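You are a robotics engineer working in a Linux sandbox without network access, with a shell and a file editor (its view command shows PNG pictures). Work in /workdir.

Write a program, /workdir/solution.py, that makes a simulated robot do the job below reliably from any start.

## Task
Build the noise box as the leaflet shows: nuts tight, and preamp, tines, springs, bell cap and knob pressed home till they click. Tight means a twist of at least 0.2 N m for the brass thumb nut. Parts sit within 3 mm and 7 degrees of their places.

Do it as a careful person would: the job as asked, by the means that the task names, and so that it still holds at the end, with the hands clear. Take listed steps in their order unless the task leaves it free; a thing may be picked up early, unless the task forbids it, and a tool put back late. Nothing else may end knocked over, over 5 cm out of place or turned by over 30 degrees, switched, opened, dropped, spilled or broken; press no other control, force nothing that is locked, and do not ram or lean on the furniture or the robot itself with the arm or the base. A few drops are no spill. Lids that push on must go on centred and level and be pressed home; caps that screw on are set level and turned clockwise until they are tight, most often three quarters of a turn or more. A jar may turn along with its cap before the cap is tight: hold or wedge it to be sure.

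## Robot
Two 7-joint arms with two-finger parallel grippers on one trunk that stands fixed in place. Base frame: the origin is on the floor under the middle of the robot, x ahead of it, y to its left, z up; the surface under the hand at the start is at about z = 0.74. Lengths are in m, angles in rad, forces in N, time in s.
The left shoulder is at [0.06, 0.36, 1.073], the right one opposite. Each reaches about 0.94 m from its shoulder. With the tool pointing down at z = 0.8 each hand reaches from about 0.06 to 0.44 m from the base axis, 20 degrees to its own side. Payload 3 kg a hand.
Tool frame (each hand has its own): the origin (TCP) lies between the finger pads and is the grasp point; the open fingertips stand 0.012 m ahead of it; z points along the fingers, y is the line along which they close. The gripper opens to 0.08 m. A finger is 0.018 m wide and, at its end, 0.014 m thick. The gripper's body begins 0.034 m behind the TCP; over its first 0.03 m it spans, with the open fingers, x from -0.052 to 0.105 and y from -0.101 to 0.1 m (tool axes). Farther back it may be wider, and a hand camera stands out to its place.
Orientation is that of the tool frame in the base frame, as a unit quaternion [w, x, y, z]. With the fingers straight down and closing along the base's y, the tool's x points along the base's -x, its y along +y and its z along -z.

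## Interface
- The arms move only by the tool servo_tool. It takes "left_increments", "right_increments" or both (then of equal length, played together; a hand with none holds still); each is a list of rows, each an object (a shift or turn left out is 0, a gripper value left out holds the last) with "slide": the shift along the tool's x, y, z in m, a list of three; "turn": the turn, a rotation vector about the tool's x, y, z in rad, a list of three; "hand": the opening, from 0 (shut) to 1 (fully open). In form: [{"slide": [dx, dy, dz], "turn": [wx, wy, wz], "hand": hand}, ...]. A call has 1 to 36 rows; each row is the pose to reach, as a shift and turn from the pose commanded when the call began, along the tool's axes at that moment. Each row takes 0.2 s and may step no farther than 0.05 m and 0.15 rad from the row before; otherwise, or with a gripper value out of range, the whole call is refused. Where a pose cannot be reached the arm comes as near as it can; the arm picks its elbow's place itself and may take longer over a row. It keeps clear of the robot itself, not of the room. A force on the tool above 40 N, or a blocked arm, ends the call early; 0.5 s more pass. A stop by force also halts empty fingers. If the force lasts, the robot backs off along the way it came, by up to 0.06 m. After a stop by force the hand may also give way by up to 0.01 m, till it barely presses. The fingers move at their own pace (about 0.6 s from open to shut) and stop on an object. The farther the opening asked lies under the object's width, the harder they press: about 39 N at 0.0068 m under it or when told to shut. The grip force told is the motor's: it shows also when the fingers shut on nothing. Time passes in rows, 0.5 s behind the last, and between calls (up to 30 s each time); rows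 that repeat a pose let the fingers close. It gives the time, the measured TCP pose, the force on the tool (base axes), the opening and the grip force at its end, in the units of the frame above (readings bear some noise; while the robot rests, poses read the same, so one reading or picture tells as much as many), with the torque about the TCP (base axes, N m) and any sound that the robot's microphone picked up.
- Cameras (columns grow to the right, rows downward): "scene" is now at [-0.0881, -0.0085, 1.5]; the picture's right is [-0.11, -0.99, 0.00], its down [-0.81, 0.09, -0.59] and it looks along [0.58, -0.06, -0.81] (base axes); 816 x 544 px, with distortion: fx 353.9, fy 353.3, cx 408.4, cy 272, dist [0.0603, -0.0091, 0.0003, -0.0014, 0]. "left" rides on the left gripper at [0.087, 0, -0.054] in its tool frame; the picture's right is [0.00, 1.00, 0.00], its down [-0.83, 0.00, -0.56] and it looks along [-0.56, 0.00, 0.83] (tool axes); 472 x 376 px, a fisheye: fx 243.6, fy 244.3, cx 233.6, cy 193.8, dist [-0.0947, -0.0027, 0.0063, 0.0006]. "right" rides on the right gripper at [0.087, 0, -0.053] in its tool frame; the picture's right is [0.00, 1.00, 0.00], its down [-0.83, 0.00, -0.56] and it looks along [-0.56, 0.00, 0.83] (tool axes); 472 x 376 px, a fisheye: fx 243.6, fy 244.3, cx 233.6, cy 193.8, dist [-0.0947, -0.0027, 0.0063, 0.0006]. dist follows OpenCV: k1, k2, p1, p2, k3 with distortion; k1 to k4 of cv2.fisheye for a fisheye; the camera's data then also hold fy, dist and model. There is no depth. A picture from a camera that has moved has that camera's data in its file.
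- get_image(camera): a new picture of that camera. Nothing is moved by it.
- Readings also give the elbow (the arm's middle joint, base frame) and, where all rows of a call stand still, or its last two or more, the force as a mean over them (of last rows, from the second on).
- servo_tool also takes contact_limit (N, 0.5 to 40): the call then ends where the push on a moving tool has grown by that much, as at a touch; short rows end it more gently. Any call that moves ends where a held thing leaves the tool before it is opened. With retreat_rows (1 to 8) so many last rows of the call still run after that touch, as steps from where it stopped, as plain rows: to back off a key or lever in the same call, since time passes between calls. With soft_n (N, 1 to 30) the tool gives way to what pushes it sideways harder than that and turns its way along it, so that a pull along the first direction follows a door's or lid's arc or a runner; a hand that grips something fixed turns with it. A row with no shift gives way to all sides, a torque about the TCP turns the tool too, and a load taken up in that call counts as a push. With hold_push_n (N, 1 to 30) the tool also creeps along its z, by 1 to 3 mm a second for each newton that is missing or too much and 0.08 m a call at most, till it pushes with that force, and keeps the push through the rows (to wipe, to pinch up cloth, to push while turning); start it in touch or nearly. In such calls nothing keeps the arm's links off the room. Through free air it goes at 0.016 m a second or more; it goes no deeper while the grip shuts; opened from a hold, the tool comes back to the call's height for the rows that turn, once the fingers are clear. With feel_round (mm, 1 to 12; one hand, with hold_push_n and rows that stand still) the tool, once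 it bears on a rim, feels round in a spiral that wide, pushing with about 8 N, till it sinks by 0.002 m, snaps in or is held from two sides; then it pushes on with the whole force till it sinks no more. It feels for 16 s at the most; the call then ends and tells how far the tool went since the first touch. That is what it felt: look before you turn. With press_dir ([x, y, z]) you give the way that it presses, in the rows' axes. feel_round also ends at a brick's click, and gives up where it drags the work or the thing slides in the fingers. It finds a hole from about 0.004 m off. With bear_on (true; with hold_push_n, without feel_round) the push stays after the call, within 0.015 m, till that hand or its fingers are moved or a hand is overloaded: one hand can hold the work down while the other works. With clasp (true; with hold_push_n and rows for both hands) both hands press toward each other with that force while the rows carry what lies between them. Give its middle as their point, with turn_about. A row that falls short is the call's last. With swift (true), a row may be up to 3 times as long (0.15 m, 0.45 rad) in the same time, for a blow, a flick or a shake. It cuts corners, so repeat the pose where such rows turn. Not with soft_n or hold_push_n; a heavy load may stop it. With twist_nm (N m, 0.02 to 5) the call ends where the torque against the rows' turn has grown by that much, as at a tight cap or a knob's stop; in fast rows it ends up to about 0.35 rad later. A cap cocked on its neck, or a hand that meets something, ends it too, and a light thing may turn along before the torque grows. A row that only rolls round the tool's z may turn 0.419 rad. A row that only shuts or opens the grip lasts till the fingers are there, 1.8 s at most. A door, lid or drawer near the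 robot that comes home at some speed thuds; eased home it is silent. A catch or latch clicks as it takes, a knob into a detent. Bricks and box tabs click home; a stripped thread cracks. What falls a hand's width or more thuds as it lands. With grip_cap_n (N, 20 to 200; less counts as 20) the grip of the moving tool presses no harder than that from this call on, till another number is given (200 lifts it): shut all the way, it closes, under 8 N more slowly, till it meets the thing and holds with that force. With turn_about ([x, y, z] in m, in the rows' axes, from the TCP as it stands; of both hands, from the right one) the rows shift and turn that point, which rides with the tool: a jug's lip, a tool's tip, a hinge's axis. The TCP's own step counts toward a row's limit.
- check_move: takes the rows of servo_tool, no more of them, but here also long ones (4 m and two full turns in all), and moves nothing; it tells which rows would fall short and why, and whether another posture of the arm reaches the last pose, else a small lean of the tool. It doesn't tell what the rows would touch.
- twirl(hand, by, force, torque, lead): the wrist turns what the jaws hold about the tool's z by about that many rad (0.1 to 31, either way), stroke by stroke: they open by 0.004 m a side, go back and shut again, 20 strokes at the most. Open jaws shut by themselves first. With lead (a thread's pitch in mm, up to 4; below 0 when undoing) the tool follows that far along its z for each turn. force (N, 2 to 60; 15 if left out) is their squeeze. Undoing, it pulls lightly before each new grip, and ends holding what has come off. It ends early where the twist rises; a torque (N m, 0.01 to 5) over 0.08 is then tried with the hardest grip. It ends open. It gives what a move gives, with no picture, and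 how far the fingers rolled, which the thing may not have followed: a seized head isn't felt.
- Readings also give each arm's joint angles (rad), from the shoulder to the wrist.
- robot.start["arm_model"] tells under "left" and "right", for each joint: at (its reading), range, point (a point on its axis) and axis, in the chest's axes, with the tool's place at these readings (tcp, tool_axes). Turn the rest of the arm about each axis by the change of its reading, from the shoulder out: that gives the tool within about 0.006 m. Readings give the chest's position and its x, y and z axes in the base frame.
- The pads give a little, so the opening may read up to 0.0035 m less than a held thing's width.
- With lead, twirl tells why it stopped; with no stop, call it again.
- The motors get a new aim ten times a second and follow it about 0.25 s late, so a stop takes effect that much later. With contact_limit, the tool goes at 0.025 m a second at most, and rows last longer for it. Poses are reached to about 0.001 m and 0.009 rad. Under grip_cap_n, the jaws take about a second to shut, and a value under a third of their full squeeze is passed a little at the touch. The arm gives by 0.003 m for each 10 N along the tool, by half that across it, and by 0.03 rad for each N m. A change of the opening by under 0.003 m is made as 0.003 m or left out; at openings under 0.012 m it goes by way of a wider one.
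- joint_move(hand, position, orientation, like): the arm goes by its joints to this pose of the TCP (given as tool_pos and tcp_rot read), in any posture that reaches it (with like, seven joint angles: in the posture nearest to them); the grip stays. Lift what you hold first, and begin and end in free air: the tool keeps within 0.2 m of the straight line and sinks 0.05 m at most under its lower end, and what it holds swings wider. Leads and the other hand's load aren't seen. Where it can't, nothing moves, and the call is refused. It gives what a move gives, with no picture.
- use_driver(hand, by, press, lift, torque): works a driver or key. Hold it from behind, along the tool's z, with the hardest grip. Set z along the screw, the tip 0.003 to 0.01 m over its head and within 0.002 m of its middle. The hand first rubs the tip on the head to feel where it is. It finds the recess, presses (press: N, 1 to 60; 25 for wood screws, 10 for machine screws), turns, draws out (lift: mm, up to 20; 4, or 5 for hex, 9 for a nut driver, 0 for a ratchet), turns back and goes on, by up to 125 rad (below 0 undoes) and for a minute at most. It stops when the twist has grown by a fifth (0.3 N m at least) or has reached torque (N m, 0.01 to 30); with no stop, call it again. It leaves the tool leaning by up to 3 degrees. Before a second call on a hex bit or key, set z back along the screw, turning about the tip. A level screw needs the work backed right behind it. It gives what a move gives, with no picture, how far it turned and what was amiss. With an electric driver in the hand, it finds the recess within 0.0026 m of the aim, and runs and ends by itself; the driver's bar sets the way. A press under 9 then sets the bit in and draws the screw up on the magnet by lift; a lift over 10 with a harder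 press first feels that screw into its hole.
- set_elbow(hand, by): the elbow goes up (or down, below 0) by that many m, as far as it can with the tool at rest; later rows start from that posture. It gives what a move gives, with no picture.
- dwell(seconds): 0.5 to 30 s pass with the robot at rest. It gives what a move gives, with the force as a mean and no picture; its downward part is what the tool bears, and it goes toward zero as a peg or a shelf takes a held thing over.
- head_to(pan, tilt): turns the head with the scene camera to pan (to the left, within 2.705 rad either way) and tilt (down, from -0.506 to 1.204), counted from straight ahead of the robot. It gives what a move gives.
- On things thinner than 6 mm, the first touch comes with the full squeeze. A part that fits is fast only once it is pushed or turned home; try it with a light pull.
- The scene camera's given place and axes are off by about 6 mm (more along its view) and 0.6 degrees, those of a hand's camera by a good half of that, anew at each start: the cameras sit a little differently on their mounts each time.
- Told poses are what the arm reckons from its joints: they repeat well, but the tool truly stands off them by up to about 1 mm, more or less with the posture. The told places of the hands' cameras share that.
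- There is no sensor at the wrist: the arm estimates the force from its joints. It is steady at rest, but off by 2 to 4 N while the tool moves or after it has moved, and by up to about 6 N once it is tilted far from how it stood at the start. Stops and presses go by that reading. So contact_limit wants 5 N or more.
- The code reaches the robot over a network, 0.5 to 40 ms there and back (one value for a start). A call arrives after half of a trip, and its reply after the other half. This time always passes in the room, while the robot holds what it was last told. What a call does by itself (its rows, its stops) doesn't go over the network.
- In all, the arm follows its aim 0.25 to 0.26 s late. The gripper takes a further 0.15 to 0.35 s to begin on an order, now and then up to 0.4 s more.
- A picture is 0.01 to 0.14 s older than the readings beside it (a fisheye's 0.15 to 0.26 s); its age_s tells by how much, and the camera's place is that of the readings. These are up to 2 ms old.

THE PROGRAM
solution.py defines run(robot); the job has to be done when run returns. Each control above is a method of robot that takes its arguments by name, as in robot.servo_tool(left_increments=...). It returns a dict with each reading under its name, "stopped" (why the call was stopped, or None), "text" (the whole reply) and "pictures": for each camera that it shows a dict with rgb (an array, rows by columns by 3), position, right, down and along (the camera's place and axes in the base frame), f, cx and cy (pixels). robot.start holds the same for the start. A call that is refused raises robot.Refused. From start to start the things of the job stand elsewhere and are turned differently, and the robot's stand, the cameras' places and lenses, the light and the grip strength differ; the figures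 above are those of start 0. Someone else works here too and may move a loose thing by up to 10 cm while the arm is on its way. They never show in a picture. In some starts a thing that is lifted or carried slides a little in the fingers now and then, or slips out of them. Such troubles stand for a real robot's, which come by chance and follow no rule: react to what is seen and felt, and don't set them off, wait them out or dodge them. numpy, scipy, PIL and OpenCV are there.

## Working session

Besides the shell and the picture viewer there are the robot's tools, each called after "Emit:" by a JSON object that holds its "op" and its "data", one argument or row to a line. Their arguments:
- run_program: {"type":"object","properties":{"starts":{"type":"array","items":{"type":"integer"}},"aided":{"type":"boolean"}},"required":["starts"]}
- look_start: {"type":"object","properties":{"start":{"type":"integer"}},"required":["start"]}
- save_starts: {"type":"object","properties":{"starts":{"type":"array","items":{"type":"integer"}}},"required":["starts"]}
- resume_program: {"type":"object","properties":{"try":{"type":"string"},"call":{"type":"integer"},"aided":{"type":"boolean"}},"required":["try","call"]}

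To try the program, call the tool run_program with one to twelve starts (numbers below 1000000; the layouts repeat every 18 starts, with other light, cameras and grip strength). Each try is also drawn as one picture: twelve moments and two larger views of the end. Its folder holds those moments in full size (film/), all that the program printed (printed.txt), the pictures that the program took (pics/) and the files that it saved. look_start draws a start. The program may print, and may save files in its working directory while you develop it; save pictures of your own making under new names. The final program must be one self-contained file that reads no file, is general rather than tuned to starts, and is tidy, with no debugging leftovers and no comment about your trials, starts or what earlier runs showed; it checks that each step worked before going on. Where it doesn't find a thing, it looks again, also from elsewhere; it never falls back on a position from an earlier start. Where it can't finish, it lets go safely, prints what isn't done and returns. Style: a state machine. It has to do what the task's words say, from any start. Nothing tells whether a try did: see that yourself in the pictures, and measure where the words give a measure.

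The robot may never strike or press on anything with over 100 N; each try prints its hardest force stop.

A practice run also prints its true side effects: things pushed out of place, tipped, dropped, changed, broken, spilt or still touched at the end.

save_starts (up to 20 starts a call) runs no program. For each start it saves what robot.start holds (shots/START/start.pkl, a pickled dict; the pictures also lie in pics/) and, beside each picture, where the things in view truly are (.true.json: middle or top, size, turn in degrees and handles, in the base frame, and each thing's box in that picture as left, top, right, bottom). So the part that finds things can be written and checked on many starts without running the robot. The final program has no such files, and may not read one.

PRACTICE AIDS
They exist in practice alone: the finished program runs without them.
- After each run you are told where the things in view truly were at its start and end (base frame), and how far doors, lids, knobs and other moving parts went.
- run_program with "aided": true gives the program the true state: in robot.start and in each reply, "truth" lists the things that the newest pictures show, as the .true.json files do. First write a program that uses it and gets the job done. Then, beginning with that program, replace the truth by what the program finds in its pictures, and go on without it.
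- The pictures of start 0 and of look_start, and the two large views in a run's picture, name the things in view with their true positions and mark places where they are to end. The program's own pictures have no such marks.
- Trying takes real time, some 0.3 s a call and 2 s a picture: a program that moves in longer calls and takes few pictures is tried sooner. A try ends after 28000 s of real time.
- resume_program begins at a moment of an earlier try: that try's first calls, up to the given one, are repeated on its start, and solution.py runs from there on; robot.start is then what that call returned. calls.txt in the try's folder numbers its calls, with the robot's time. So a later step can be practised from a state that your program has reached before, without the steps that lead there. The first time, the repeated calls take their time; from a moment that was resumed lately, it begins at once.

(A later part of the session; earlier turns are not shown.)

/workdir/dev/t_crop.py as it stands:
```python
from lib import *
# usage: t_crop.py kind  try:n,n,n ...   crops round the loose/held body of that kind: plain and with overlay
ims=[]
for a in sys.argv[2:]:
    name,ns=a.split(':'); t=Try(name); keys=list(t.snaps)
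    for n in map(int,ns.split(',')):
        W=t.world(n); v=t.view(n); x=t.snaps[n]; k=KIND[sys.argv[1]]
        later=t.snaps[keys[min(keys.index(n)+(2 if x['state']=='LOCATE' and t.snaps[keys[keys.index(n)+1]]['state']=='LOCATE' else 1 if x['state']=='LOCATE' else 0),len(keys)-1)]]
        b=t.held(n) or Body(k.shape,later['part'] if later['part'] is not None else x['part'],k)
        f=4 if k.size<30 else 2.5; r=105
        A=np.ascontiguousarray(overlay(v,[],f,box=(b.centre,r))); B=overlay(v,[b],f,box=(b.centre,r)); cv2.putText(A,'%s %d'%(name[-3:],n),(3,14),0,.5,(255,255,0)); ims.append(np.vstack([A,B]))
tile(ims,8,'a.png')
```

Emit:
{"op": "run_program", "data": {
  "starts": [289,290,291,292,293,295,299,300,302,303,304,305],
  "aided": true
}}

```text
start 289: the program ran to its end; ended at 1485 s after 963 calls; force stops 0; side effects: none; picture: runs/025_start289/film.png
truly, at the start (base frame, m): teal microphone puck middle [0.444, -0.166, 0.761], turned 106.0 degrees; block battery middle [0.541, 0.089, 0.757], turned -6.0 degrees; soundboard middle [0.65, 0.078, 0.778], turned -91.0 degrees; copper bell middle [0.452, -0.43, 0.758], turned -37.0 degrees; green preamp block middle [0.428, -0.036, 0.758], turned -59.0 degrees; brass thumb nut middle [0.466, 0.196, 0.756], turned 162.0 degrees; brass thumb nut middle [0.791, -0.118, 0.747], turned 35.0 degrees; brass thumb nut middle [0.418, 0.071, 0.752], turned -163.0 degrees; brass thumb nut middle [0.754, -0.355, 0.749], turned -159.0 degrees; coil spring middle [0.72, -0.633, 0.749], turned 101.0 degrees; coil spring middle [0.615, -0.433, 0.778], turned -89.0 degrees; coil spring middle [0.615, -0.491, 0.778], turned -89.0 degrees; red tine middle [0.697, -0.48, 0.809], turned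 -95.0 degrees; orange tine middle [0.697, -0.36, 0.804], turned -92.0 degrees; yellow tine middle [0.697, -0.56, 0.799], turned -89.0 degrees; green tine middle [0.697, -0.4, 0.794], turned -94.0 degrees
truly, at the end (base frame, m): soundboard middle [0.63, -0.19, 0.81], turned -89.0 degrees; copper bell middle [0.592, -0.149, 0.813], turned -149.0 degrees; brass thumb nut middle [0.579, -0.293, 0.802], turned 81.0 degrees; brass thumb nut middle [0.576, -0.087, 0.802], turned 51.0 degrees; brass thumb nut middle [0.681, -0.086, 0.802], turned -71.0 degrees; brass thumb nut middle [0.685, -0.291, 0.802], turned 86.0 degrees; coil spring middle [0.679, -0.237, 0.827], turned 155.0 degrees; coil spring middle [0.678, -0.141, 0.827], turned -49.0 degrees; coil spring middle [0.678, -0.189, 0.827], turned -32.0 degrees; red tine middle [0.64, -0.125, 0.856], turned -96.0 degrees; orange tine middle [0.64, -0.151, 0.85], turned -93.0 degrees; yellow tine middle [0.64, -0.177, 0.845], turned 7.0 degrees; green tine middle [0.641, -0.203, 0.84], turned -26.0 degrees; blue tine middle [0.641, -0.229, 0.835], turned -90.0 degrees; purple tine middle [0.641, -0.255, 0.83], turned -91.0 degrees; white bell cap middle [0.592, -0.148, 0.832], turned -5.0 degrees
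left 0 skipped None troubles 0car 8car cpu 143 mem 298

start 290: the program ran to its end; ended at 2107 s after 1280 calls; force stops 0; side effects: none; picture: runs/025_start290/film.png
truly, at the start (base frame, m): teal microphone puck middle [0.4, 0.088, 0.761], turned -93.0 degrees; block battery middle [0.468, 0.294, 0.757], turned -30.0 degrees; soundboard middle [0.612, 0.232, 0.778], turned 107.0 degrees; copper bell middle [0.389, -0.288, 0.758], turned -121.0 degrees; green preamp block middle [0.396, -0.094, 0.758], turned 30.0 degrees; brass thumb nut middle [0.382, -0.017, 0.756], turned 86.0 degrees; brass thumb nut middle [0.363, -0.158, 0.752], turned 89.0 degrees; brass thumb nut middle [0.728, -0.257, 0.747], turned 146.0 degrees; brass thumb nut middle [0.454, -0.394, 0.756], turned -12.0 degrees; coil spring middle [0.656, -0.522, 0.749], turned -106.0 degrees; coil spring middle [0.565, -0.333, 0.778], turned -89.0 degrees; coil spring middle [0.565, -0.391, 0.778], turned -89.0 degrees; red tine middle [0.647, -0.38, 0.809], turned -95.0 degrees; orange tine middle [0.647, -0.26, 0.804], turned -92.0 degrees; yellow tine middle [0.647, -0.46, 0.799], turned -89.0 degrees; green tine middle [0.647, -0.3, 0.794], turned -94.0 degrees
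truly, at the end (base frame, m): soundboard middle [0.58, -0.091, 0.81], turned -90.0 degrees; copper bell middle [0.542, -0.048, 0.813], turned 89.0 degrees; brass thumb nut middle [0.528, -0.193, 0.802], turned 55.0 degrees; brass thumb nut middle [0.633, 0.013, 0.802], turned -140.0 degrees; brass thumb nut middle [0.527, 0.013, 0.802], turned -170.0 degrees; brass thumb nut middle [0.634, -0.193, 0.802], turned 77.0 degrees; coil spring middle [0.628, -0.043, 0.827], turned 35.0 degrees; coil spring middle [0.628, -0.091, 0.827], turned -44.0 degrees; coil spring middle [0.628, -0.139, 0.827], turned -11.0 degrees; red tine middle [0.59, -0.026, 0.855], turned -95.0 degrees; orange tine middle [0.59, -0.052, 0.85], turned -38.0 degrees; yellow tine middle [0.59, -0.078, 0.846], turned 140.0 degrees; green tine middle [0.59, -0.104, 0.84], turned -178.0 degrees; blue tine middle [0.59, -0.13, 0.835], turned -20.0 degrees; purple tine middle [0.59, -0.156, 0.831], turned -63.0 degrees; white bell cap middle [0.507, -0.435, 0.758], turned 141.0 degrees
left 1 skipped ['battery'] troubles 0car 0rec 0ver 0loc 0sea 1car 13car 13rec 14car 14rec 17car cpu 332 mem 299

start 291: the program ran to its end; ended at 1561 s after 1003 calls; force stops 0; side effects: none; picture: runs/025_start291/film.png
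truly, at the start (base frame, m): teal microphone puck middle [0.446, 0.256, 0.761], turned -173.0 degrees; block battery middle [0.433, 0.202, 0.757], turned -171.0 degrees; soundboard middle [0.635, 0.201, 0.778], turned -117.0 degrees; copper bell middle [0.73, -0.214, 0.749], turned 41.0 degrees; green preamp block middle [0.382, 0.045, 0.758], turned 83.0 degrees; brass thumb nut middle [0.366, -0.078, 0.751], turned 150.0 degrees; brass thumb nut middle [0.461, -0.332, 0.756], turned -22.0 degrees; brass thumb nut middle [0.364, -0.234, 0.749], turned 43.0 degrees; brass thumb nut middle [0.366, -0.309, 0.749], turned -20.0 degrees; coil spring middle [0.474, -0.525, 0.759], turned -24.0 degrees; coil spring middle [0.565, -0.383, 0.778], turned -89.0 degrees; coil spring middle [0.565, -0.441, 0.778], turned -89.0 degrees; red tine middle [0.647, -0.43, 0.809], turned -95.0 degrees; orange tine middle [0.647, -0.31, 0.804], turned -92.0 degrees; yellow tine middle [0.647, -0.51, 0.799], turned -89.0 degrees; green tine middle [0.647, -0.35, 0.794], turned -94.0 degrees
truly, at the end (base frame, m): soundboard middle [0.581, -0.142, 0.81], turned -89.0 degrees; copper bell middle [0.543, -0.1, 0.813], turned 62.0 degrees; brass thumb nut middle [0.635, -0.244, 0.802], turned -105.0 degrees; brass thumb nut middle [0.526, -0.039, 0.802], turned 23.0 degrees; brass thumb nut middle [0.632, -0.038, 0.802], turned 99.0 degrees; brass thumb nut middle [0.529, -0.245, 0.802], turned 68.0 degrees; coil spring middle [0.63, -0.189, 0.827], turned 133.0 degrees; coil spring middle [0.629, -0.141, 0.827], turned -33.0 degrees; coil spring middle [0.629, -0.093, 0.827], turned -38.0 degrees; red tine middle [0.59, -0.077, 0.855], turned -92.0 degrees; orange tine middle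 [0.591, -0.103, 0.85], turned -90.0 degrees; yellow tine middle [0.591, -0.129, 0.846], turned -88.0 degrees; green tine middle [0.592, -0.155, 0.84], turned -35.0 degrees; blue tine middle [0.592, -0.181, 0.835], turned -84.0 degrees; purple tine middle [0.592, -0.207, 0.83], turned -7.0 degrees; white bell cap middle [0.543, -0.1, 0.832], turned -95.0 degrees
left 0 skipped None troubles 2car 3car 4loc 12car cpu 193 mem 299

start 292: the program ran to its end; ended at 1565 s after 970 calls; force stops 0; side effects: none; picture: runs/025_start292/film.png
truly, at the start (base frame, m): teal microphone puck middle [0.462, -0.092, 0.757], turned 180.0 degrees; block battery middle [0.495, 0.092, 0.757], turned 176.0 degrees; soundboard middle [0.7, 0.078, 0.778], turned -91.0 degrees; copper bell middle [0.516, -0.55, 0.758], turned 137.0 degrees; green preamp block middle [0.57, 0.174, 0.758], turned 113.0 degrees; brass thumb nut middle [0.815, -0.237, 0.747], turned -176.0 degrees; brass thumb nut middle [0.583, 0.063, 0.756], turned 67.0 degrees; brass thumb nut middle [0.492, -0.257, 0.756], turned -157.0 degrees; brass thumb nut middle [0.813, -0.424, 0.747], turned 162.0 degrees; coil spring middle [0.442, -0.497, 0.749], turned 75.0 degrees; coil spring middle [0.665, -0.433, 0.778], turned -89.0 degrees; coil spring middle [0.665, -0.491, 0.778], turned -89.0 degrees; red tine middle [0.747, -0.48, 0.809], turned -95.0 degrees; orange tine middle [0.747, -0.36, 0.804], turned -92.0 degrees; yellow tine middle [0.747, -0.56, 0.799], turned -89.0 degrees; green tine middle [0.747, -0.4, 0.794], turned -94.0 degrees
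truly, at the end (base frame, m): soundboard middle [0.682, -0.192, 0.81], turned -89.0 degrees; copper bell middle [0.644, -0.151, 0.813], turned -171.0 degrees; brass thumb nut middle [0.627, -0.09, 0.802], turned 90.0 degrees; brass thumb nut middle [0.733, -0.089, 0.802], turned 30.0 degrees; brass thumb nut middle [0.63, -0.296, 0.802], turned -160.0 degrees; brass thumb nut middle [0.736, -0.295, 0.802], turned 43.0 degrees; coil spring middle [0.731, -0.239, 0.827], turned -151.0 degrees; coil spring middle [0.73, -0.191, 0.827], turned -55.0 degrees; coil spring middle [0.729, -0.143, 0.827], turned -27.0 degrees; red tine middle [0.691, -0.127, 0.856], turned -96.0 degrees; orange tine middle [0.692, -0.153, 0.85], turned -20.0 degrees; yellow tine middle [0.692, -0.179, 0.845], turned 1.0 degrees; green tine middle [0.693, -0.205, 0.84], turned -19.0 degrees; blue tine middle [0.693, -0.231, 0.835], turned -85.0 degrees; purple tine middle [0.694, -0.257, 0.831], turned -10.0 degrees; white bell cap middle [0.644, -0.151, 0.832], turned -38.0 degrees
left 0 skipped None troubles 0car 5car 6pic 7loc cpu 186 mem 295

start 293: the program ran to its end; ended at 1492 s after 986 calls; force stops 0; side effects: none; picture: runs/025_start293/film.png
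truly, at the start (base frame, m): teal microphone puck middle [0.253, 0.199, 0.752], turned 91.0 degrees; block battery middle [0.314, 0.241, 0.757], turned 67.0 degrees; soundboard middle [0.483, 0.266, 0.778], turned 67.0 degrees; copper bell middle [0.293, -0.467, 0.758], turned 130.0 degrees; green preamp block middle [0.27, -0.036, 0.757], turned -62.0 degrees; brass thumb nut middle [0.441, -0.281, 0.756], turned 72.0 degrees; brass thumb nut middle [0.25, -0.325, 0.747], turned 150.0 degrees; brass thumb nut middle [0.298, -0.379, 0.756], turned -5.0 degrees; brass thumb nut middle [0.265, -0.117, 0.749], turned 23.0 degrees; coil spring middle [0.294, -0.196, 0.759], turned 17.0 degrees; coil spring middle [0.465, -0.333, 0.778], turned -89.0 degrees; coil spring middle [0.465, -0.391, 0.778], turned -89.0 degrees; red tine middle [0.547, -0.38, 0.809], turned -95.0 degrees; orange tine middle [0.547, -0.26, 0.804], turned -92.0 degrees; yellow tine middle [0.547, -0.46, 0.799], turned -89.0 degrees; green tine middle [0.547, -0.3, 0.794], turned -94.0 degrees
truly, at the end (base frame, m): soundboard middle [0.479, -0.089, 0.81], turned -89.0 degrees; copper bell middle [0.44, -0.048, 0.813], turned -153.0 degrees; brass thumb nut middle [0.425, 0.013, 0.802], turned 130.0 degrees; brass thumb nut middle [0.531, 0.015, 0.802], turned -157.0 degrees; brass thumb nut middle [0.535, -0.191, 0.802], turned -4.0 degrees; brass thumb nut middle [0.429, -0.193, 0.802], turned -37.0 degrees; coil spring middle [0.528, -0.137, 0.827], turned -70.0 degrees; coil spring middle [0.527, -0.089, 0.827], turned -43.0 degrees; coil spring middle [0.526, -0.041, 0.827], turned -36.0 degrees; red tine middle [0.488, -0.024, 0.855], turned -21.0 degrees; orange tine middle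 [0.488, -0.05, 0.85], turned -86.0 degrees; yellow tine middle [0.489, -0.076, 0.846], turned -89.0 degrees; green tine middle [0.489, -0.102, 0.84], turned -40.0 degrees; blue tine middle [0.49, -0.128, 0.835], turned -71.0 degrees; purple tine middle [0.49, -0.154, 0.83], turned -26.0 degrees; white bell cap middle [0.44, -0.048, 0.832], turned 67.0 degrees
left 0 skipped None troubles 1car 9car 12pic 13car 13pic 17pic 18pic 18loc cpu 210 mem 302

start 295: the program ran to its end; ended at 1597 s after 1051 calls; force stops 0; side effects: none; picture: runs/025_start295/film.png
truly, at the start (base frame, m): teal microphone puck middle [0.355, 0.261, 0.752], turned -28.0 degrees; block battery middle [0.395, 0.032, 0.757], turned 16.0 degrees; soundboard middle [0.625, 0.252, 0.778], turned -152.0 degrees; copper bell middle [0.471, -0.51, 0.754], turned 51.0 degrees; green preamp block middle [0.433, 0.291, 0.758], turned 8.0 degrees; brass thumb nut middle [0.363, 0.159, 0.749], turned -121.0 degrees; brass thumb nut middle [0.35, -0.036, 0.747], turned 12.0 degrees; brass thumb nut middle [0.416, -0.035, 0.756], turned 51.0 degrees; brass thumb nut middle [0.378, 0.099, 0.756], turned -34.0 degrees; coil spring middle [0.69, -0.504, 0.749], turned -79.0 degrees; coil spring middle [0.565, -0.333, 0.778], turned -89.0 degrees; coil spring middle [0.565, -0.391, 0.778], turned -89.0 degrees; red tine middle [0.647, -0.38, 0.809], turned -95.0 degrees; orange tine middle [0.647, -0.26, 0.804], turned -92.0 degrees; yellow tine middle [0.647, -0.46, 0.799], turned -89.0 degrees; green tine middle [0.647, -0.3, 0.794], turned -94.0 degrees
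truly, at the end (base frame, m): soundboard middle [0.579, -0.092, 0.81], turned -89.0 degrees; copper bell middle [0.541, -0.051, 0.813], turned 161.0 degrees; brass thumb nut middle [0.528, -0.195, 0.802], turned -131.0 degrees; brass thumb nut middle [0.63, 0.013, 0.802], turned 47.0 degrees; brass thumb nut middle [0.524, 0.011, 0.802], turned 56.0 degrees; brass thumb nut middle [0.634, -0.193, 0.802], turned -62.0 degrees; coil spring middle [0.626, -0.042, 0.827], turned 156.0 degrees; coil spring middle [0.627, -0.09, 0.827], turned -43.0 degrees; coil spring middle [0.628, -0.138, 0.827], turned -45.0 degrees; red tine middle [0.588, -0.026, 0.855], turned -91.0 degrees; orange tine middle [0.588, -0.052, 0.85], turned -32.0 degrees; yellow tine middle [0.589, -0.078, 0.845], turned -91.0 degrees; green tine middle [0.59, -0.104, 0.84], turned -22.0 degrees; blue tine middle [0.59, -0.13, 0.835], turned -90.0 degrees; purple tine middle [0.591, -0.156, 0.83], turned -24.0 degrees; white bell cap middle [0.54, -0.05, 0.832], turned 160.0 degrees
left 0 skipped None troubles 0car 0rec 0pic 0loc 2car 2ali 6car 18car cpu 180 mem 298

start 299: the program ran to its end; ended at 1446 s after 952 calls; force stops 0; side effects: none; picture: runs/025_start299/film.png
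truly, at the start (base frame, m): teal microphone puck middle [0.459, 0.204, 0.756], turned 153.0 degrees; block battery middle [0.54, 0.177, 0.757], turned 164.0 degrees; soundboard middle [0.732, 0.223, 0.778], turned 93.0 degrees; copper bell middle [0.586, -0.499, 0.756], turned -147.0 degrees; green preamp block middle [0.521, 0.297, 0.758], turned -9.0 degrees; brass thumb nut middle [0.496, -0.018, 0.756], turned 24.0 degrees; brass thumb nut middle [0.824, -0.19, 0.747], turned 98.0 degrees; brass thumb nut middle [0.456, 0.083, 0.747], turned -36.0 degrees; brass thumb nut middle [0.468, -0.315, 0.751], turned 120.0 degrees; coil spring middle [0.482, -0.461, 0.758], turned 57.0 degrees; coil spring middle [0.665, -0.333, 0.778], turned -89.0 degrees; coil spring middle [0.665, -0.391, 0.778], turned -89.0 degrees; red tine middle [0.747, -0.38, 0.809], turned -95.0 degrees; orange tine middle [0.747, -0.26, 0.804], turned -92.0 degrees; yellow tine middle [0.747, -0.46, 0.799], turned -89.0 degrees; green tine middle [0.747, -0.3, 0.794], turned -94.0 degrees
truly, at the end (base frame, m): soundboard middle [0.68, -0.092, 0.81], turned -89.0 degrees; copper bell middle [0.641, -0.05, 0.813], turned -99.0 degrees; brass thumb nut middle [0.735, -0.193, 0.802], turned 41.0 degrees; brass thumb nut middle [0.625, 0.011, 0.802], turned 17.0 degrees; brass thumb nut middle [0.731, 0.013, 0.802], turned -122.0 degrees; brass thumb nut middle [0.629, -0.195, 0.802], turned 171.0 degrees; coil spring middle [0.729, -0.139, 0.827], turned -152.0 degrees; coil spring middle [0.728, -0.091, 0.827], turned -54.0 degrees; coil spring middle [0.727, -0.043, 0.827], turned -40.0 degrees; red tine middle [0.689, -0.026, 0.855], turned -96.0 degrees; orange tine middle [0.689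, -0.052, 0.85], turned -35.0 degrees; yellow tine middle [0.69, -0.078, 0.845], turned -86.0 degrees; green tine middle [0.69, -0.104, 0.841], turned -23.0 degrees; blue tine middle [0.691, -0.13, 0.835], turned -85.0 degrees; purple tine middle [0.691, -0.156, 0.831], turned -29.0 degrees; white bell cap middle [0.641, -0.05, 0.832], turned -144.0 degrees
left 0 skipped None troubles 3car 10car 14car cpu 133 mem 298

start 300: the program ran to its end; ended at 1548 s after 996 calls; force stops 0; side effects: none; picture: runs/025_start300/film.png
truly, at the start (base frame, m): teal microphone puck middle [0.476, 0.092, 0.761], turned -102.0 degrees; block battery middle [0.326, 0.156, 0.757], turned -133.0 degrees; soundboard middle [0.601, 0.172, 0.777], turned -92.0 degrees; copper bell middle [0.348, -0.222, 0.758], turned -30.0 degrees; green preamp block middle [0.316, 0.071, 0.756], turned -26.0 degrees; brass thumb nut middle [0.473, 0.232, 0.756], turned 30.0 degrees; brass thumb nut middle [0.3, -0.347, 0.747], turned -173.0 degrees; brass thumb nut middle [0.329, -0.003, 0.756], turned -28.0 degrees; brass thumb nut middle [0.316, -0.474, 0.75], turned -72.0 degrees; coil spring middle [0.375, -0.424, 0.759], turned -143.0 degrees; coil spring middle [0.515, -0.383, 0.778], turned -89.0 degrees; coil spring middle [0.515, -0.441, 0.778], turned -89.0 degrees; red tine middle [0.597, -0.43, 0.809], turned -95.0 degrees; orange tine middle [0.597, -0.31, 0.804], turned -92.0 degrees; yellow tine middle [0.597, -0.51, 0.799], turned -89.0 degrees; green tine middle [0.597, -0.35, 0.794], turned -94.0 degrees
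truly, at the end (base frame, m): soundboard middle [0.53, -0.141, 0.81], turned -89.0 degrees; copper bell middle [0.491, -0.099, 0.813], turned 17.0 degrees; brass thumb nut middle [0.475, -0.038, 0.802], turned -4.0 degrees; brass thumb nut middle [0.581, -0.037, 0.802], turned -134.0 degrees; brass thumb nut middle [0.584, -0.243, 0.802], turned -95.0 degrees; brass thumb nut middle [0.478, -0.244, 0.802], turned 35.0 degrees; coil spring middle [0.578, -0.188, 0.827], turned -63.0 degrees; coil spring middle [0.577, -0.092, 0.827], turned -38.0 degrees; coil spring middle [0.578, -0.14, 0.827], turned -42.0 degrees; red tine middle [0.539, -0.076, 0.855], turned -22.0 degrees; orange tine middle [0.539, -0.102, 0.85], turned -34.0 degrees; yellow tine middle [0.54, -0.128, 0.845], turned 7.0 degrees; green tine middle [0.54, -0.154, 0.84], turned -35.0 degrees; blue tine middle [0.54, -0.18, 0.835], turned -81.0 degrees; purple tine middle [0.541, -0.206, 0.83], turned -8.0 degrees; white bell cap middle [0.491, -0.099, 0.832], turned 27.0 degrees
left 0 skipped None troubles 0car 0loc 1car 2car 10set cpu 188 mem 300

start 302: the program ran to its end; ended at 1503 s after 971 calls; force stops 0; side effects: none; picture: runs/025_start302/film.png
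truly, at the start (base frame, m): teal microphone puck middle [0.396, 0.302, 0.761], turned -81.0 degrees; block battery middle [0.332, 0.01, 0.757], turned -174.0 degrees; soundboard middle [0.545, 0.247, 0.778], turned 107.0 degrees; copper bell middle [0.344, -0.369, 0.758], turned 47.0 degrees; green preamp block middle [0.394, 0.245, 0.758], turned -172.0 degrees; brass thumb nut middle [0.379, 0.153, 0.756], turned 119.0 degrees; brass thumb nut middle [0.677, -0.204, 0.747], turned -121.0 degrees; brass thumb nut middle [0.453, -0.356, 0.756], turned 176.0 degrees; brass thumb nut middle [0.72, -0.361, 0.747], turned -63.0 degrees; coil spring middle [0.678, -0.48, 0.749], turned -76.0 degrees; coil spring middle [0.515, -0.333, 0.778], turned -89.0 degrees; coil spring middle [0.515, -0.391, 0.778], turned -89.0 degrees; red tine middle [0.597, -0.38, 0.809], turned -95.0 degrees; orange tine middle [0.597, -0.26, 0.804], turned -92.0 degrees; yellow tine middle [0.597, -0.46, 0.799], turned -89.0 degrees; green tine middle [0.597, -0.3, 0.794], turned -94.0 degrees
truly, at the end (base frame, m): soundboard middle [0.527, -0.09, 0.81], turned -89.0 degrees; copper bell middle [0.489, -0.048, 0.813], turned 118.0 degrees; brass thumb nut middle [0.579, 0.014, 0.802], turned 71.0 degrees; brass thumb nut middle [0.583, -0.192, 0.802], turned 176.0 degrees; brass thumb nut middle [0.477, -0.194, 0.802], turned -169.0 degrees; brass thumb nut middle [0.473, 0.012, 0.802], turned -120.0 degrees; coil spring middle [0.575, -0.041, 0.827], turned 164.0 degrees; coil spring middle [0.575, -0.089, 0.827], turned -53.0 degrees; coil spring middle [0.576, -0.137, 0.827], turned -37.0 degrees; red tine middle [0.537, -0.025, 0.855], turned -87.0 degrees; orange tine middle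 [0.537, -0.051, 0.85], turned -36.0 degrees; yellow tine middle [0.537, -0.077, 0.845], turned -87.0 degrees; green tine middle [0.538, -0.103, 0.84], turned -16.0 degrees; blue tine middle [0.538, -0.129, 0.835], turned -84.0 degrees; purple tine middle [0.538, -0.155, 0.83], turned -41.0 degrees; white bell cap middle [0.489, -0.048, 0.832], turned -12.0 degrees
left 0 skipped None troubles 3car 7car 17car cpu 197 mem 296

start 303: the program ran to its end; ended at 1512 s after 952 calls; force stops 0; side effects: none; picture: runs/025_start303/film.png
truly, at the start (base frame, m): teal microphone puck middle [0.302, -0.278, 0.761], turned 72.0 degrees; block battery middle [0.426, 0.112, 0.757], turned -174.0 degrees; soundboard middle [0.485, 0.223, 0.777], turned -179.0 degrees; copper bell middle [0.492, -0.502, 0.758], turned -63.0 degrees; green preamp block middle [0.282, -0.199, 0.758], turned -137.0 degrees; brass thumb nut middle [0.263, -0.017, 0.749], turned 80.0 degrees; brass thumb nut middle [0.396, -0.419, 0.756], turned -59.0 degrees; brass thumb nut middle [0.29, -0.337, 0.756], turned -148.0 degrees; brass thumb nut middle [0.287, 0.109, 0.756], turned -76.0 degrees; coil spring middle [0.349, -0.447, 0.759], turned 120.0 degrees; coil spring middle [0.465, -0.383, 0.778], turned -89.0 degrees; coil spring middle [0.465, -0.441, 0.778], turned -89.0 degrees; red tine middle [0.547, -0.43, 0.809], turned -95.0 degrees; orange tine middle [0.547, -0.31, 0.804], turned -92.0 degrees; yellow tine middle [0.547, -0.51, 0.799], turned -89.0 degrees; green tine middle [0.547, -0.35, 0.794], turned -94.0 degrees
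truly, at the end (base frame, m): soundboard middle [0.478, -0.138, 0.81], turned -89.0 degrees; copper bell middle [0.439, -0.097, 0.813], turned -72.0 degrees; brass thumb nut middle [0.529, -0.034, 0.802], turned 144.0 degrees; brass thumb nut middle [0.423, -0.037, 0.802], turned -19.0 degrees; brass thumb nut middle [0.534, -0.24, 0.802], turned -134.0 degrees; brass thumb nut middle [0.428, -0.243, 0.802], turned -125.0 degrees; coil spring middle [0.528, -0.185, 0.827], turned 171.0 degrees; coil spring middle [0.526, -0.137, 0.827], turned -30.0 degrees; coil spring middle [0.525, -0.089, 0.827], turned -34.0 degrees; red tine middle [0.487, -0.073, 0.855], turned -90.0 degrees; orange tine middle [0.487, -0.099, 0.85], turned -34.0 degrees; yellow tine middle [0.488, -0.125, 0.845], turned -4.0 degrees; green tine middle [0.489, -0.151, 0.84], turned -16.0 degrees; blue tine middle [0.489, -0.177, 0.836], turned -67.0 degrees; purple tine middle [0.49, -0.203, 0.831], turned -93.0 degrees; white bell cap middle [0.439, -0.097, 0.832], turned 168.0 degrees
left 0 skipped None troubles 0car 0rec 1car 8car 19car cpu 139 mem 299

start 304: the program ran to its end; ended at 1538 s after 988 calls; force stops 0; side effects: none; picture: runs/025_start304/film.png
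truly, at the start (base frame, m): teal microphone puck middle [0.293, -0.032, 0.761], turned 152.0 degrees; block battery middle [0.257, 0.209, 0.753], turned -71.0 degrees; soundboard middle [0.517, 0.246, 0.778], turned 92.0 degrees; copper bell middle [0.258, -0.213, 0.754], turned 106.0 degrees; green preamp block middle [0.378, 0.143, 0.758], turned -152.0 degrees; brass thumb nut middle [0.649, -0.03, 0.747], turned -137.0 degrees; brass thumb nut middle [0.309, -0.383, 0.756], turned 174.0 degrees; brass thumb nut middle [0.257, 0.094, 0.747], turned -159.0 degrees; brass thumb nut middle [0.409, -0.327, 0.756], turned -16.0 degrees; coil spring middle [0.637, 0.043, 0.749], turned -148.0 degrees; coil spring middle [0.465, -0.333, 0.778], turned -89.0 degrees; coil spring middle [0.465, -0.391, 0.778], turned -89.0 degrees; red tine middle [0.547, -0.38, 0.809], turned -95.0 degrees; orange tine middle [0.547, -0.26, 0.804], turned -92.0 degrees; yellow tine middle [0.547, -0.46, 0.799], turned -89.0 degrees; green tine middle [0.547, -0.3, 0.794], turned -94.0 degrees
truly, at the end (base frame, m): soundboard middle [0.48, -0.089, 0.81], turned -91.0 degrees; copper bell middle [0.442, -0.046, 0.813], turned -95.0 degrees; brass thumb nut middle [0.428, 0.015, 0.802], turned 119.0 degrees; brass thumb nut middle [0.425, -0.191, 0.802], turned 125.0 degrees; brass thumb nut middle [0.534, 0.013, 0.802], turned 106.0 degrees; brass thumb nut middle [0.531, -0.193, 0.802], turned -63.0 degrees; coil spring middle [0.529, -0.042, 0.827], turned -89.0 degrees; coil spring middle [0.528, -0.09, 0.827], turned -32.0 degrees; coil spring middle [0.527, -0.138, 0.827], turned -36.0 degrees; red tine middle [0.491, -0.024, 0.855], turned -78.0 degrees; orange tine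 middle [0.491, -0.05, 0.85], turned -33.0 degrees; yellow tine middle [0.49, -0.076, 0.845], turned -63.0 degrees; green tine middle [0.49, -0.102, 0.84], turned -88.0 degrees; blue tine middle [0.489, -0.128, 0.835], turned -70.0 degrees; purple tine middle [0.488, -0.154, 0.831], turned -30.0 degrees; white bell cap middle [0.443, -0.046, 0.832], turned 79.0 degrees
left 0 skipped None troubles 2car 2pic 2loc 5car 11pic 11rec 11car cpu 176 mem 299

start 305: the program ran to its end; ended at 1571 s after 1014 calls; force stops 0; side effects: none; picture: runs/025_start305/film.png
truly, at the start (base frame, m): teal microphone puck middle [0.523, 0.274, 0.761], turned -51.0 degrees; block battery middle [0.542, 0.12, 0.757], turned 177.0 degrees; soundboard middle [0.665, 0.278, 0.777], turned -94.0 degrees; copper bell middle [0.738, -0.539, 0.749], turned -178.0 degrees; green preamp block middle [0.426, 0.207, 0.758], turned 35.0 degrees; brass thumb nut middle [0.413, 0.156, 0.749], turned -180.0 degrees; brass thumb nut middle [0.417, -0.176, 0.751], turned 56.0 degrees; brass thumb nut middle [0.411, -0.3, 0.747], turned 57.0 degrees; brass thumb nut middle [0.457, -0.334, 0.756], turned -76.0 degrees; coil spring middle [0.624, -0.469, 0.758], turned -79.0 degrees; coil spring middle [0.615, -0.333, 0.778], turned -89.0 degrees; coil spring middle [0.615, -0.391, 0.778], turned -89.0 degrees; red tine middle [0.697, -0.38, 0.809], turned -95.0 degrees; orange tine middle [0.697, -0.26, 0.804], turned -92.0 degrees; yellow tine middle [0.697, -0.46, 0.799], turned -89.0 degrees; green tine middle [0.697, -0.3, 0.794], turned -94.0 degrees
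truly, at the end (base frame, m): soundboard middle [0.629, -0.091, 0.81], turned -91.0 degrees; copper bell middle [0.591, -0.048, 0.813], turned 110.0 degrees; brass thumb nut middle [0.575, -0.193, 0.802], turned 1.0 degrees; brass thumb nut middle [0.681, -0.194, 0.802], turned 161.0 degrees; brass thumb nut middle [0.682, 0.012, 0.802], turned 115.0 degrees; brass thumb nut middle [0.576, 0.013, 0.802], turned -110.0 degrees; coil spring middle [0.677, -0.043, 0.827], turned -77.0 degrees; coil spring middle [0.677, -0.091, 0.827], turned -49.0 degrees; coil spring middle [0.676, -0.139, 0.827], turned -18.0 degrees; red tine middle [0.639, -0.026, 0.855], turned -111.0 degrees; orange tine middle [0.639, -0.052, 0.85], turned -28.0 degrees; yellow tine middle [0.639, -0.078, 0.845], turned -70.0 degrees; green tine middle [0.639, -0.104, 0.84], turned -27.0 degrees; blue tine middle [0.638, -0.13, 0.835], turned -61.0 degrees; purple tine middle [0.638, -0.156, 0.831], turned -27.0 degrees; white bell cap middle [0.591, -0.048, 0.832], turned 95.0 degrees
left 0 skipped None troubles 0car 3car 8car 8rec 10car 10rec 18car cpu 167 mem 299
```

```bash
cd /workdir; sed -n '/== 0 battery/,/== 1 preamp/p' runs/025_start290/log.txt | cut -c1-190 | head -120
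```

```text
  84     97 == 0 battery
  84     97   LOCATE
  91    138     locate battery(-384,-69,8)t0 m2.03 err(-1.3,0.5,0.4) t0/0 v [88, 91]
  91    138   PICK
  91    138     grasp left c1.1 w49 lean 0/0 at(0,-0,21) 
  95    147     refine (0.57) d(0.3,-0.3,-0.0) r(0.0,-0.0,0.0) 
  99    153   CARRY
 100    154      . servo_tool left {} z0.8601 F(-0,-0,-1) o29.4 stopped in row 2 (left hand): the held thing left the tool; the comman  
 100    154 !! battery, carry: stopped in row 2 (left hand): the held thing left the tool; the commanded pose is now the measured one
 100    154   RECOVER
 100    154 !! battery, recover: it slipped out of the fingers
 100    154   RECOVER
 102    157 == 0 battery
 102    157   SEARCH
 105    160     track (0.58) d(-0.7,-0.3,-0.0) r(-0.0,-0.0,-0.2) 
 108    164     track (0.53) d(0.2,-0.1,-0.0) r(-0.0,0.0,0.3) 
 108    164 == 0 battery
 108    164   LOCATE
 114    174     locate battery(-455,-103,-1)t0 m1.59 err(0.8,-2.0,-0.2) t0/180 v [111, 114]
 114    174   PICK
 114    174     grasp left c1.5 w49 lean 0/0 at(0,0,21) 
 118    181     refine (0.49) d(0.4,0.3,-0.0) r(-0.0,0.0,-0.2) 
 122    187   CARRY
 125    192   ALIGN
 127    193     track (0.55) d(0.4,0.0,0.0) r(0.0,0.0,-0.1) 
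 127    193     in hand (0.13,0.23) d(0.4,0.2,-0.4) r(-0.1,0.1,-0.1) err(1.1,-0.0,0.1) t0/178
 127    193   INSERT
 130    197      . servo_tool left {'contact_limit': 7} z0.7850 F(0,-0,-2) o49.6 stopped in row 6 (left hand): the force on the tool changed by as much  
 130    197     lower 0.0113  left 4.3 off(0.4,-1.0) 
 132    198     track (0.41) d(0.0,-0.2,0.0) r(0.0,0.0,-0.0) 
 132    198     in hand (0.26,0.26) d(1.3,0.7,-0.0) r(0.0,0.0,0.1) err(2.2,1.5,0.6) t0/178
 133    200   INSERT
 136    203      . servo_tool left {'contact_limit': 7} z0.7864 F(-0,-0,-0) o49.6 stopped in row 4 (left hand): the force on the tool changed by as much  
 136    203     lower 0.0107  left 6.4 off(0.9,-0.1) 
 137    211      . servo_tool left {'hold_push_n': 10, 'feel_round': 2.5} z0.7807 F(-0,-0,1) o49.8 stopped in row 6 (left hand): it sank and bears again, or is held from  
 137    211     press 10 {'feel_round': 2.5} left 0.7 off(1.6,3.9) 
 139    214   VERIFY
 141    215     track (0.57) d(0.0,0.2,0.0) r(-0.0,0.0,-0.1) 
 141    215     refine (0.34) d(0.3,0.9,-0.6) r(-0.0,-1.6,-0.2) 
 147    223 !! battery, verify: it found no way there; nothing moved
 147    223   RECOVER
 147    223 == 0 battery
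 147    223   LOCATE
 153    232     locate battery(57,60,18)t178 m1.14 err(0.8,-1.6,-0.7) t178/180 v [150, 153]
 159    245     locate battery(57,59,20)t4 m0.80 err(0.2,-1.6,1.2) t4/180 v [150, 153, 156, 159]
 159    245     locate battery(272,-155,13)t34 m0.90 err(-214.4,-216.6,-5.6) t34/180 v [156, 150, 159]
 159    245     locate battery(-199,154,22)t33 m1.50 err(95.7,254.1,3.0) t33/180 v [156]
 159    245     locate battery(44,-175,9)t32 m1.04 err(-234.0,11.4,-9.8) t32/180 v [150, 159]
 159    245     locate battery(-42,-169,10)t66 m1.21 err(-228.1,97.3,-8.9) t66/180 v [159, 156]
 159    245     locate battery(-167,-182,9)t23 m1.14 err(-241.1,222.7,-10.0) t23/180 v [159, 156]
 159    245     locate battery(153,-166,3)t35 m0.87 err(-225.4,-97.4,-15.7) t35/180 v [150, 156, 159]
 159    245     locate battery(-378,-36,13)t25 m0.53 err(-94.3,433.4,-5.8) t25/180 v [156]
 159    245     locate battery(105,-166,4)t32 m1.03 err(-225.3,-49.5,-15.0) t32/180 v [150, 156, 159]
 159    245 !! battery, locate: it is not where it was
 159    245   RECOVER
 160    267 == 0 battery
 160    267   SEARCH
 164    274     track (0.79) d(0.1,0.7,0.0) r(-0.0,0.0,-0.0) 
 167    277     track (0.77) d(0.0,-0.3,0.0) r(-0.0,-0.0,0.1) 
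 170    285     track (0.82) d(-0.2,-0.1,0.0) r(0.0,-0.0,-0.1) 
 173    297     track (0.72) d(0.1,-0.4,-0.0) r(-0.0,-0.0,0.1) 
 176    310     track (0.82) d(0.1,1.6,0.0) r(0.0,0.0,-0.1) 
 179    320     track (0.73) d(0.5,-0.8,-0.0) r(0.0,-0.0,-0.2) 
 183    330     track (0.66) d(-0.8,-1.6,-0.0) r(-0.0,-0.0,0.2) 
 187    341     track (0.79) d(0.6,2.0,0.0) r(0.0,-0.0,-0.1) 
 190    354     track (0.69) d(-0.5,-2.1,0.0) r(-0.0,-0.0,-0.1) 
 193    363     track (0.74) d(1.0,3.0,0.0) r(0.0,-0.0,0.6) 
 197    374     track (0.67) d(-0.2,-1.1,0.0) r(0.0,-0.0,0.3) 
 200    382     track (0.48) d(-1.3,-1.4,-0.0) r(-0.0,-0.0,-0.4) 
 200    382 !! SKIP battery it is nowhere in sight
 200    382 !! preamp, search: it is nowhere in sight
 200    382   RECOVER
 200    382 == 1 preamp
```

```bash
cd /workdir && for s in runs/025*; do echo "-- $s"; grep -E '!!|DROPPED' $s/log.txt | cut -c1-150; done
```

```text
-- runs/025_start289
  98    150     DROPPED from 98
  98    150 !! battery, carry: it slipped out of the fingers
 588    985     DROPPED from 41
 588    985 !! spring, carry: it slipped out of the fingers
 963   1485 !! The noise box is built.
-- runs/025_start290
 100    154 !! battery, carry: stopped in row 2 (left hand): the held thing left the tool; the commanded pose is now the measured one
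 100    154 !! battery, recover: it slipped out of the fingers
 147    223 !! battery, verify: it found no way there; nothing moved
 159    245 !! battery, locate: it is not where it was
 200    382 !! SKIP battery it is nowhere in sight
 200    382 !! preamp, search: it is nowhere in sight
 218    420     DROPPED from 49
 218    420 !! preamp, carry: it slipped out of the fingers
 886   1522 !! yellow tine, carry: stopped in row 2 (right hand): the held thing left the tool; the commanded pose is now the measured one
 886   1522 !! yellow tine, recover: it slipped out of the fingers
 968   1643 !! green tine, carry: stopped (right hand): the held thing left the tool; the commanded pose is now the measured one
 968   1643 !! green tine, recover: it slipped out of the fingers
1095   1830     DROPPED from 82
1095   1830 !! bell, carry: it slipped out of the fingers
1280   2107 !! Not done: bell cap
-- runs/025_start291
 159    237     DROPPED from 87
 159    237 !! microphone puck, carry: it slipped out of the fingers
 214    310     DROPPED from 84
 214    310 !! soundboard, carry: it slipped out of the fingers
 254    364 !! thumb nut, locate: it found no way there; nothing moved
 736   1188     DROPPED from 51
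 736   1188 !! orange tine, carry: it slipped out of the fingers
1003   1561 !! The noise box is built.
-- runs/025_start292
  98    162     DROPPED from 90
  98    162 !! battery, carry: it slipped out of the fingers
 322    545     DROPPED from 41
 322    545 !! thumb nut, carry: it slipped out of the fingers
 460    766 !! thumb nut, pick: it has moved
 523    888 !! thumb nut, locate: it is not where it was
 970   1565 !! The noise box is built.
-- runs/025_start293
 124    189     DROPPED from 84
 124    189 !! preamp, carry: it slipped out of the fingers
 550    906     DROPPED from 92
 550    906 !! spring, carry: it slipped out of the fingers
 654   1050 !! orange tine, pick: it slipped out of the fingers
 706   1116     DROPPED from 39
 706   1116 !! yellow tine, carry: it slipped out of the fingers
 728   1142 !! yellow tine, pick: it slipped out of the fingers
 853   1311 !! bell, pick: it found no way there; nothing moved
 900   1385 !! knob, pick: it has moved
 909   1396 !! knob, locate: it is not where it was
 986   1492 !! The noise box is built.
-- runs/025_start295
 102    151 !! battery, carry: stopped in row 1 (left hand): the held thing left the tool; the commanded pose is now the measured one
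 102    151 !! battery, recover: it slipped out of the fingers
 120    175 !! battery, pick: it has moved
 128    186 !! battery, locate: it is not where it was
 211    302     DROPPED from 41
 211    302 !! microphone puck, carry: it slipped out of the fingers
 241    346 !! microphone puck, align: the box is not where it was
 494    746     DROPPED from 65
 494    746 !! thumb nut, carry: it slipped out of the fingers
 989   1509     DROPPED from 82
 989   1509 !! knob, carry: it slipped out of the fingers
1051   1597 !! The noise box is built.
-- runs/025_start299
 199    296     DROPPED from 92
 199    296 !! soundboard, carry: it slipped out of the fingers
 638   1038     DROPPED from 53
 638   1038 !! spring, carry: it slipped out of the fingers
 774   1219     DROPPED from 82
 774   1219 !! green tine, carry: it slipped out of the fingers
 952   1446 !! The noise box is built.
-- runs/025_start300
  96    152     DROPPED from 85
  96    152 !! battery, carry: it slipped out of the fingers
 115    197 !! battery, locate: it is not where it was
 167    281     DROPPED from 65
 167    281 !! preamp, carry: it slipped out of the fingers
 223    351     DROPPED from 92
 223    351 !! microphone puck, carry: it slipped out of the fingers
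 725   1180 !! spring, set_down: it found no way there; nothing moved
 996   1548 !! The noise box is built.
-- runs/025_start302
 193    284     DROPPED from 89
 193    284 !! soundboard, carry: it slipped out of the fingers
 468    765     DROPPED from 53
 468    765 !! thumb nut, carry: it slipped out of the fingers
 867   1360     DROPPED from 51
 867   1360 !! bell, carry: it slipped out of the fingers
 971   1503 !! The noise box is built.
-- runs/025_start303
  94    144 !! battery, carry: stopped (left hand): the held thing left the tool; the commanded pose is now the measured one
  94    144 !! battery, recover: it slipped out of the fingers
 148    223     DROPPED from 77
 148    223 !! preamp, carry: it slipped out of the fingers
 532    914     DROPPED from 46
 532    914 !! spring, carry: it slipped out of the fingers
 914   1462     DROPPED from 58
 914   1462 !! bell cap, carry: it slipped out of the fingers
 952   1512 !! The noise box is built.
-- runs/025_start304
 158    228     DROPPED from 39
 158    228 !! microphone puck, carry: it slipped out of the fingers
 176    251 !! microphone puck, pick: it has moved
 184    260 !! microphone puck, locate: it is not where it was
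 333    498 !! thumb nut, carry: the right arm finds no way
 691   1136 !! red tine, pick: stopped in row 3 (right hand): the held thing left the tool; the commanded pose is now the measured one
 691   1136 !! red tine, recover: it slipped out of the fingers
 716   1166     DROPPED from 94
 716   1166 !! red tine, carry: it slipped out of the fingers
 988   1538 !! The noise box is built.
-- runs/025_start305
 102    156     DROPPED from 89
 102    156 !! battery, carry: it slipped out of the fingers
 213    309     DROPPED from 86
 213    309 !! soundboard, carry: it slipped out of the fingers
 564    932 !! spring, carry: stopped in row 1 (right hand): the held thing left the tool; the commanded pose is now the measured one
 564    932 !! spring, recover: it slipped out of the fingers
 651   1063 !! spring, carry: stopped (right hand): the held thing left the tool; the commanded pose is now the measured one
 651   1063 !! spring, recover: it slipped out of the fingers
 952   1481     DROPPED from 56
 952   1481 !! knob, carry: it slipped out of the fingers
1014   1571 !! The noise box is built.
```

```bash
cd /workdir/dev && export OMP_NUM_THREADS=1 OPENBLAS_NUM_THREADS=1 && python t_crop.py battery 025_start290:111,114,118,127,141,150,153,156
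```

```text
(no output)
```

View /workdir/tmp/a.png

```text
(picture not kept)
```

```bash
cd /workdir && sed -n '/== 13 yellow/,/== 15 blue/p' runs/025_start290/log.txt | grep -v -E 'track|RECOVER|CHOOSE' | cut -c1-150 | head -90
```

```text
 870   1500 == 13 yellow tine
 870   1500   LOCATE
 877   1509     locate yellow tine(370,113,50)t0 m1.93 err(0.8,0.4,0.1) t0/0 v [874, 877]
 877   1509   PICK
 877   1509     grasp right c0.2 w5 lean 0/0 at(-0,0,85) 
 881   1516     refine (0.58) d(-0.0,-0.3,-0.0) r(-0.0,-0.0,0.0) 
 885   1521   CARRY
 886   1522      . servo_tool right {} z0.9257 F(-1,1,-0) o0.0 stopped in row 2 (right hand): the held thing left the tool; the comma  
 886   1522 !! yellow tine, carry: stopped in row 2 (right hand): the held thing left the tool; the commanded pose is now the measured one
 886   1522 !! yellow tine, recover: it slipped out of the fingers
 888   1525 == 13 yellow tine
 888   1525   SEARCH
 894   1531 == 13 yellow tine
 894   1531   LOCATE
 900   1540     locate yellow tine(385,44,7)t90 m1.93 err(1.4,0.2,-1.0) t90/89 v [897, 900]
 900   1540   PICK
 900   1540     grasp right c13.5 w5 lean 0/90 at(9,-2,79) RELAY
 904   1549     refine (0.58) d(-0.9,-0.4,-0.1) r(0.3,0.6,1.2) 
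 908   1554   SET_DOWN
 914   1565   LOCATE
 921   1574     locate yellow tine(-15,-120,7)t90 m2.06 err(0.9,0.5,0.1) t90/90 v [917, 921]
 921   1574   PICK
 921   1574     grasp left c4.7 w5 lean 60/30 at(10,-2,81) 
 925   1581     refine (0.69) d(-0.1,-0.7,-0.2) r(-0.0,1.4,1.1) 
 929   1586   CARRY
 932   1594   ALIGN
 934   1595     in hand (0.58,0.60) d(-0.5,0.4,0.2) r(0.2,0.1,0.0) err(-0.4,0.1,-1.2) t0/2
 937   1597     in hand (0.63,0.64) d(-0.0,-0.2,-0.1) r(0.1,0.1,-0.0) err(0.2,0.8,-1.1) t0/2
 937   1597   INSERT
 940   1601      . servo_tool left {'contact_limit': 7} z0.8926 F(1,1,-0) o4.0 stopped in row 6 (left hand): the force on the tool changed by as much 
 940   1601     lower 0.0206  left 12.8 off(0.1,0.4) 
 942   1602     in hand (0.55,0.60) d(-1.1,-0.8,-0.0) r(0.0,0.1,0.0) err(-0.9,-0.9,1.0) t0/1
 943   1604   INSERT
 946   1609      . servo_tool left {'contact_limit': 7} z0.8828 F(2,0,0) o4.0 stopped in row 10 (left hand): the force on the tool changed by as muc  
 946   1609     lower 0.0207  left 4.7 off(-0.7,-0.4) 
 947   1610      . servo_tool left {'hold_push_n': 22} z0.8732 F(0,1,15) o4.2  snap 
 948   1611     press 22  left -4.9 off(0.5,-0.3) CLICK
 950   1614   VERIFY
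 950   1614 == 14 green tine
 950   1614   LOCATE
 958   1627     locate green tine(210,113,45)t0 m2.19 err(0.6,0.2,0.1) t0/0 v [955, 958]
 958   1627   PICK
 958   1627     grasp right c0.3 w5 lean 10/10 at(0,0,77) 
 962   1636     refine (0.80) d(0.0,-0.3,-0.0) r(0.0,-0.0,-0.0) 
 966   1641   CARRY
 968   1643      . joint_move right {} z0.9245 F(-2,1,0) o0.0 stopped (right hand): the held thing left the tool; the commanded pose  
 968   1643 !! green tine, carry: stopped (right hand): the held thing left the tool; the commanded pose is now the measured one
 968   1643 !! green tine, recover: it slipped out of the fingers
 970   1646 == 14 green tine
 970   1646   SEARCH
 976   1652 == 14 green tine
 976   1652   LOCATE
 982   1662     locate green tine(130,158,8)t88 m1.90 err(-0.7,-0.3,-0.2) t88/90 v [979, 982]
 982   1662   PICK
 982   1662     grasp right c7.0 w5 lean 30/60 at(-9,2,77) 
 988   1674     refine (0.51) d(0.6,-0.1,-0.1) r(0.0,-0.2,0.6) 
 992   1679   CARRY
 995   1687   ALIGN
 997   1688     in hand (0.57,0.54) d(-0.1,0.1,-1.2) r(0.1,-0.0,0.0) err(-0.5,0.1,0.1) t0/3
 997   1688   INSERT
1000   1692      . servo_tool right {'contact_limit': 7} z0.8908 F(-2,0,3) o3.8 stopped in row 5 (right hand): the force on the tool changed by as muc
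1000   1692     lower 0.0203  left 13.6 off(0.6,-0.6) 
1002   1693     in hand (0.43,0.46) d(0.5,-0.8,0.0) r(-0.0,0.1,0.0) err(0.1,-0.5,1.1) t0/3
1003   1694   INSERT
1006   1697      . servo_tool right {'contact_limit': 7} z0.8906 F(-1,1,1) o3.8 stopped in row 5 (right hand): the force on the tool changed by as muc
1006   1697     lower 0.0206  left 14.4 off(-0.0,-0.5) 
1007   1714      . servo_tool right {'hold_push_n': 10, 'feel_round': 2.5} z0.8881 F(-2,0,10) o3.8   
1008   1715     press 10 {'feel_round': 2.5} left 11.9 off(-1.3,-0.2) 
1010   1716     in hand (0.40,0.41) d(-2.1,1.9,-0.1) r(0.1,0.0,-0.0) err(-2.3,1.8,0.9) t0/5
1011   1717   INSERT
1014   1720      . servo_tool right {'contact_limit': 7} z0.8881 F(-2,1,1) o3.8 stopped in row 5 (right hand): the force on the tool changed by as muc
1014   1720     lower 0.0203  left 14.4 off(0.4,0.5) 
1016   1721     in hand (0.28,0.50) d(3.3,-2.1,-0.5) r(-3.2,-4.6,0.0) err(1.3,-1.1,0.4) t6/5
1017   1722   INSERT
1020   1726      . servo_tool right {'contact_limit': 7} z0.8775 F(-3,2,2) o3.8 stopped in row 9 (right hand): the force on the tool changed by as muc
1020   1726     lower 0.0201  left 4.3 off(0.5,0.3) 
1021   1728      . servo_tool right {'hold_push_n': 22} z0.8701 F(-2,-1,18) o3.8  snap 
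1022   1729     press 22  left -3.3 off(0.3,0.4) CLICK
1024   1732   VERIFY
1024   1732 == 15 blue tine
```

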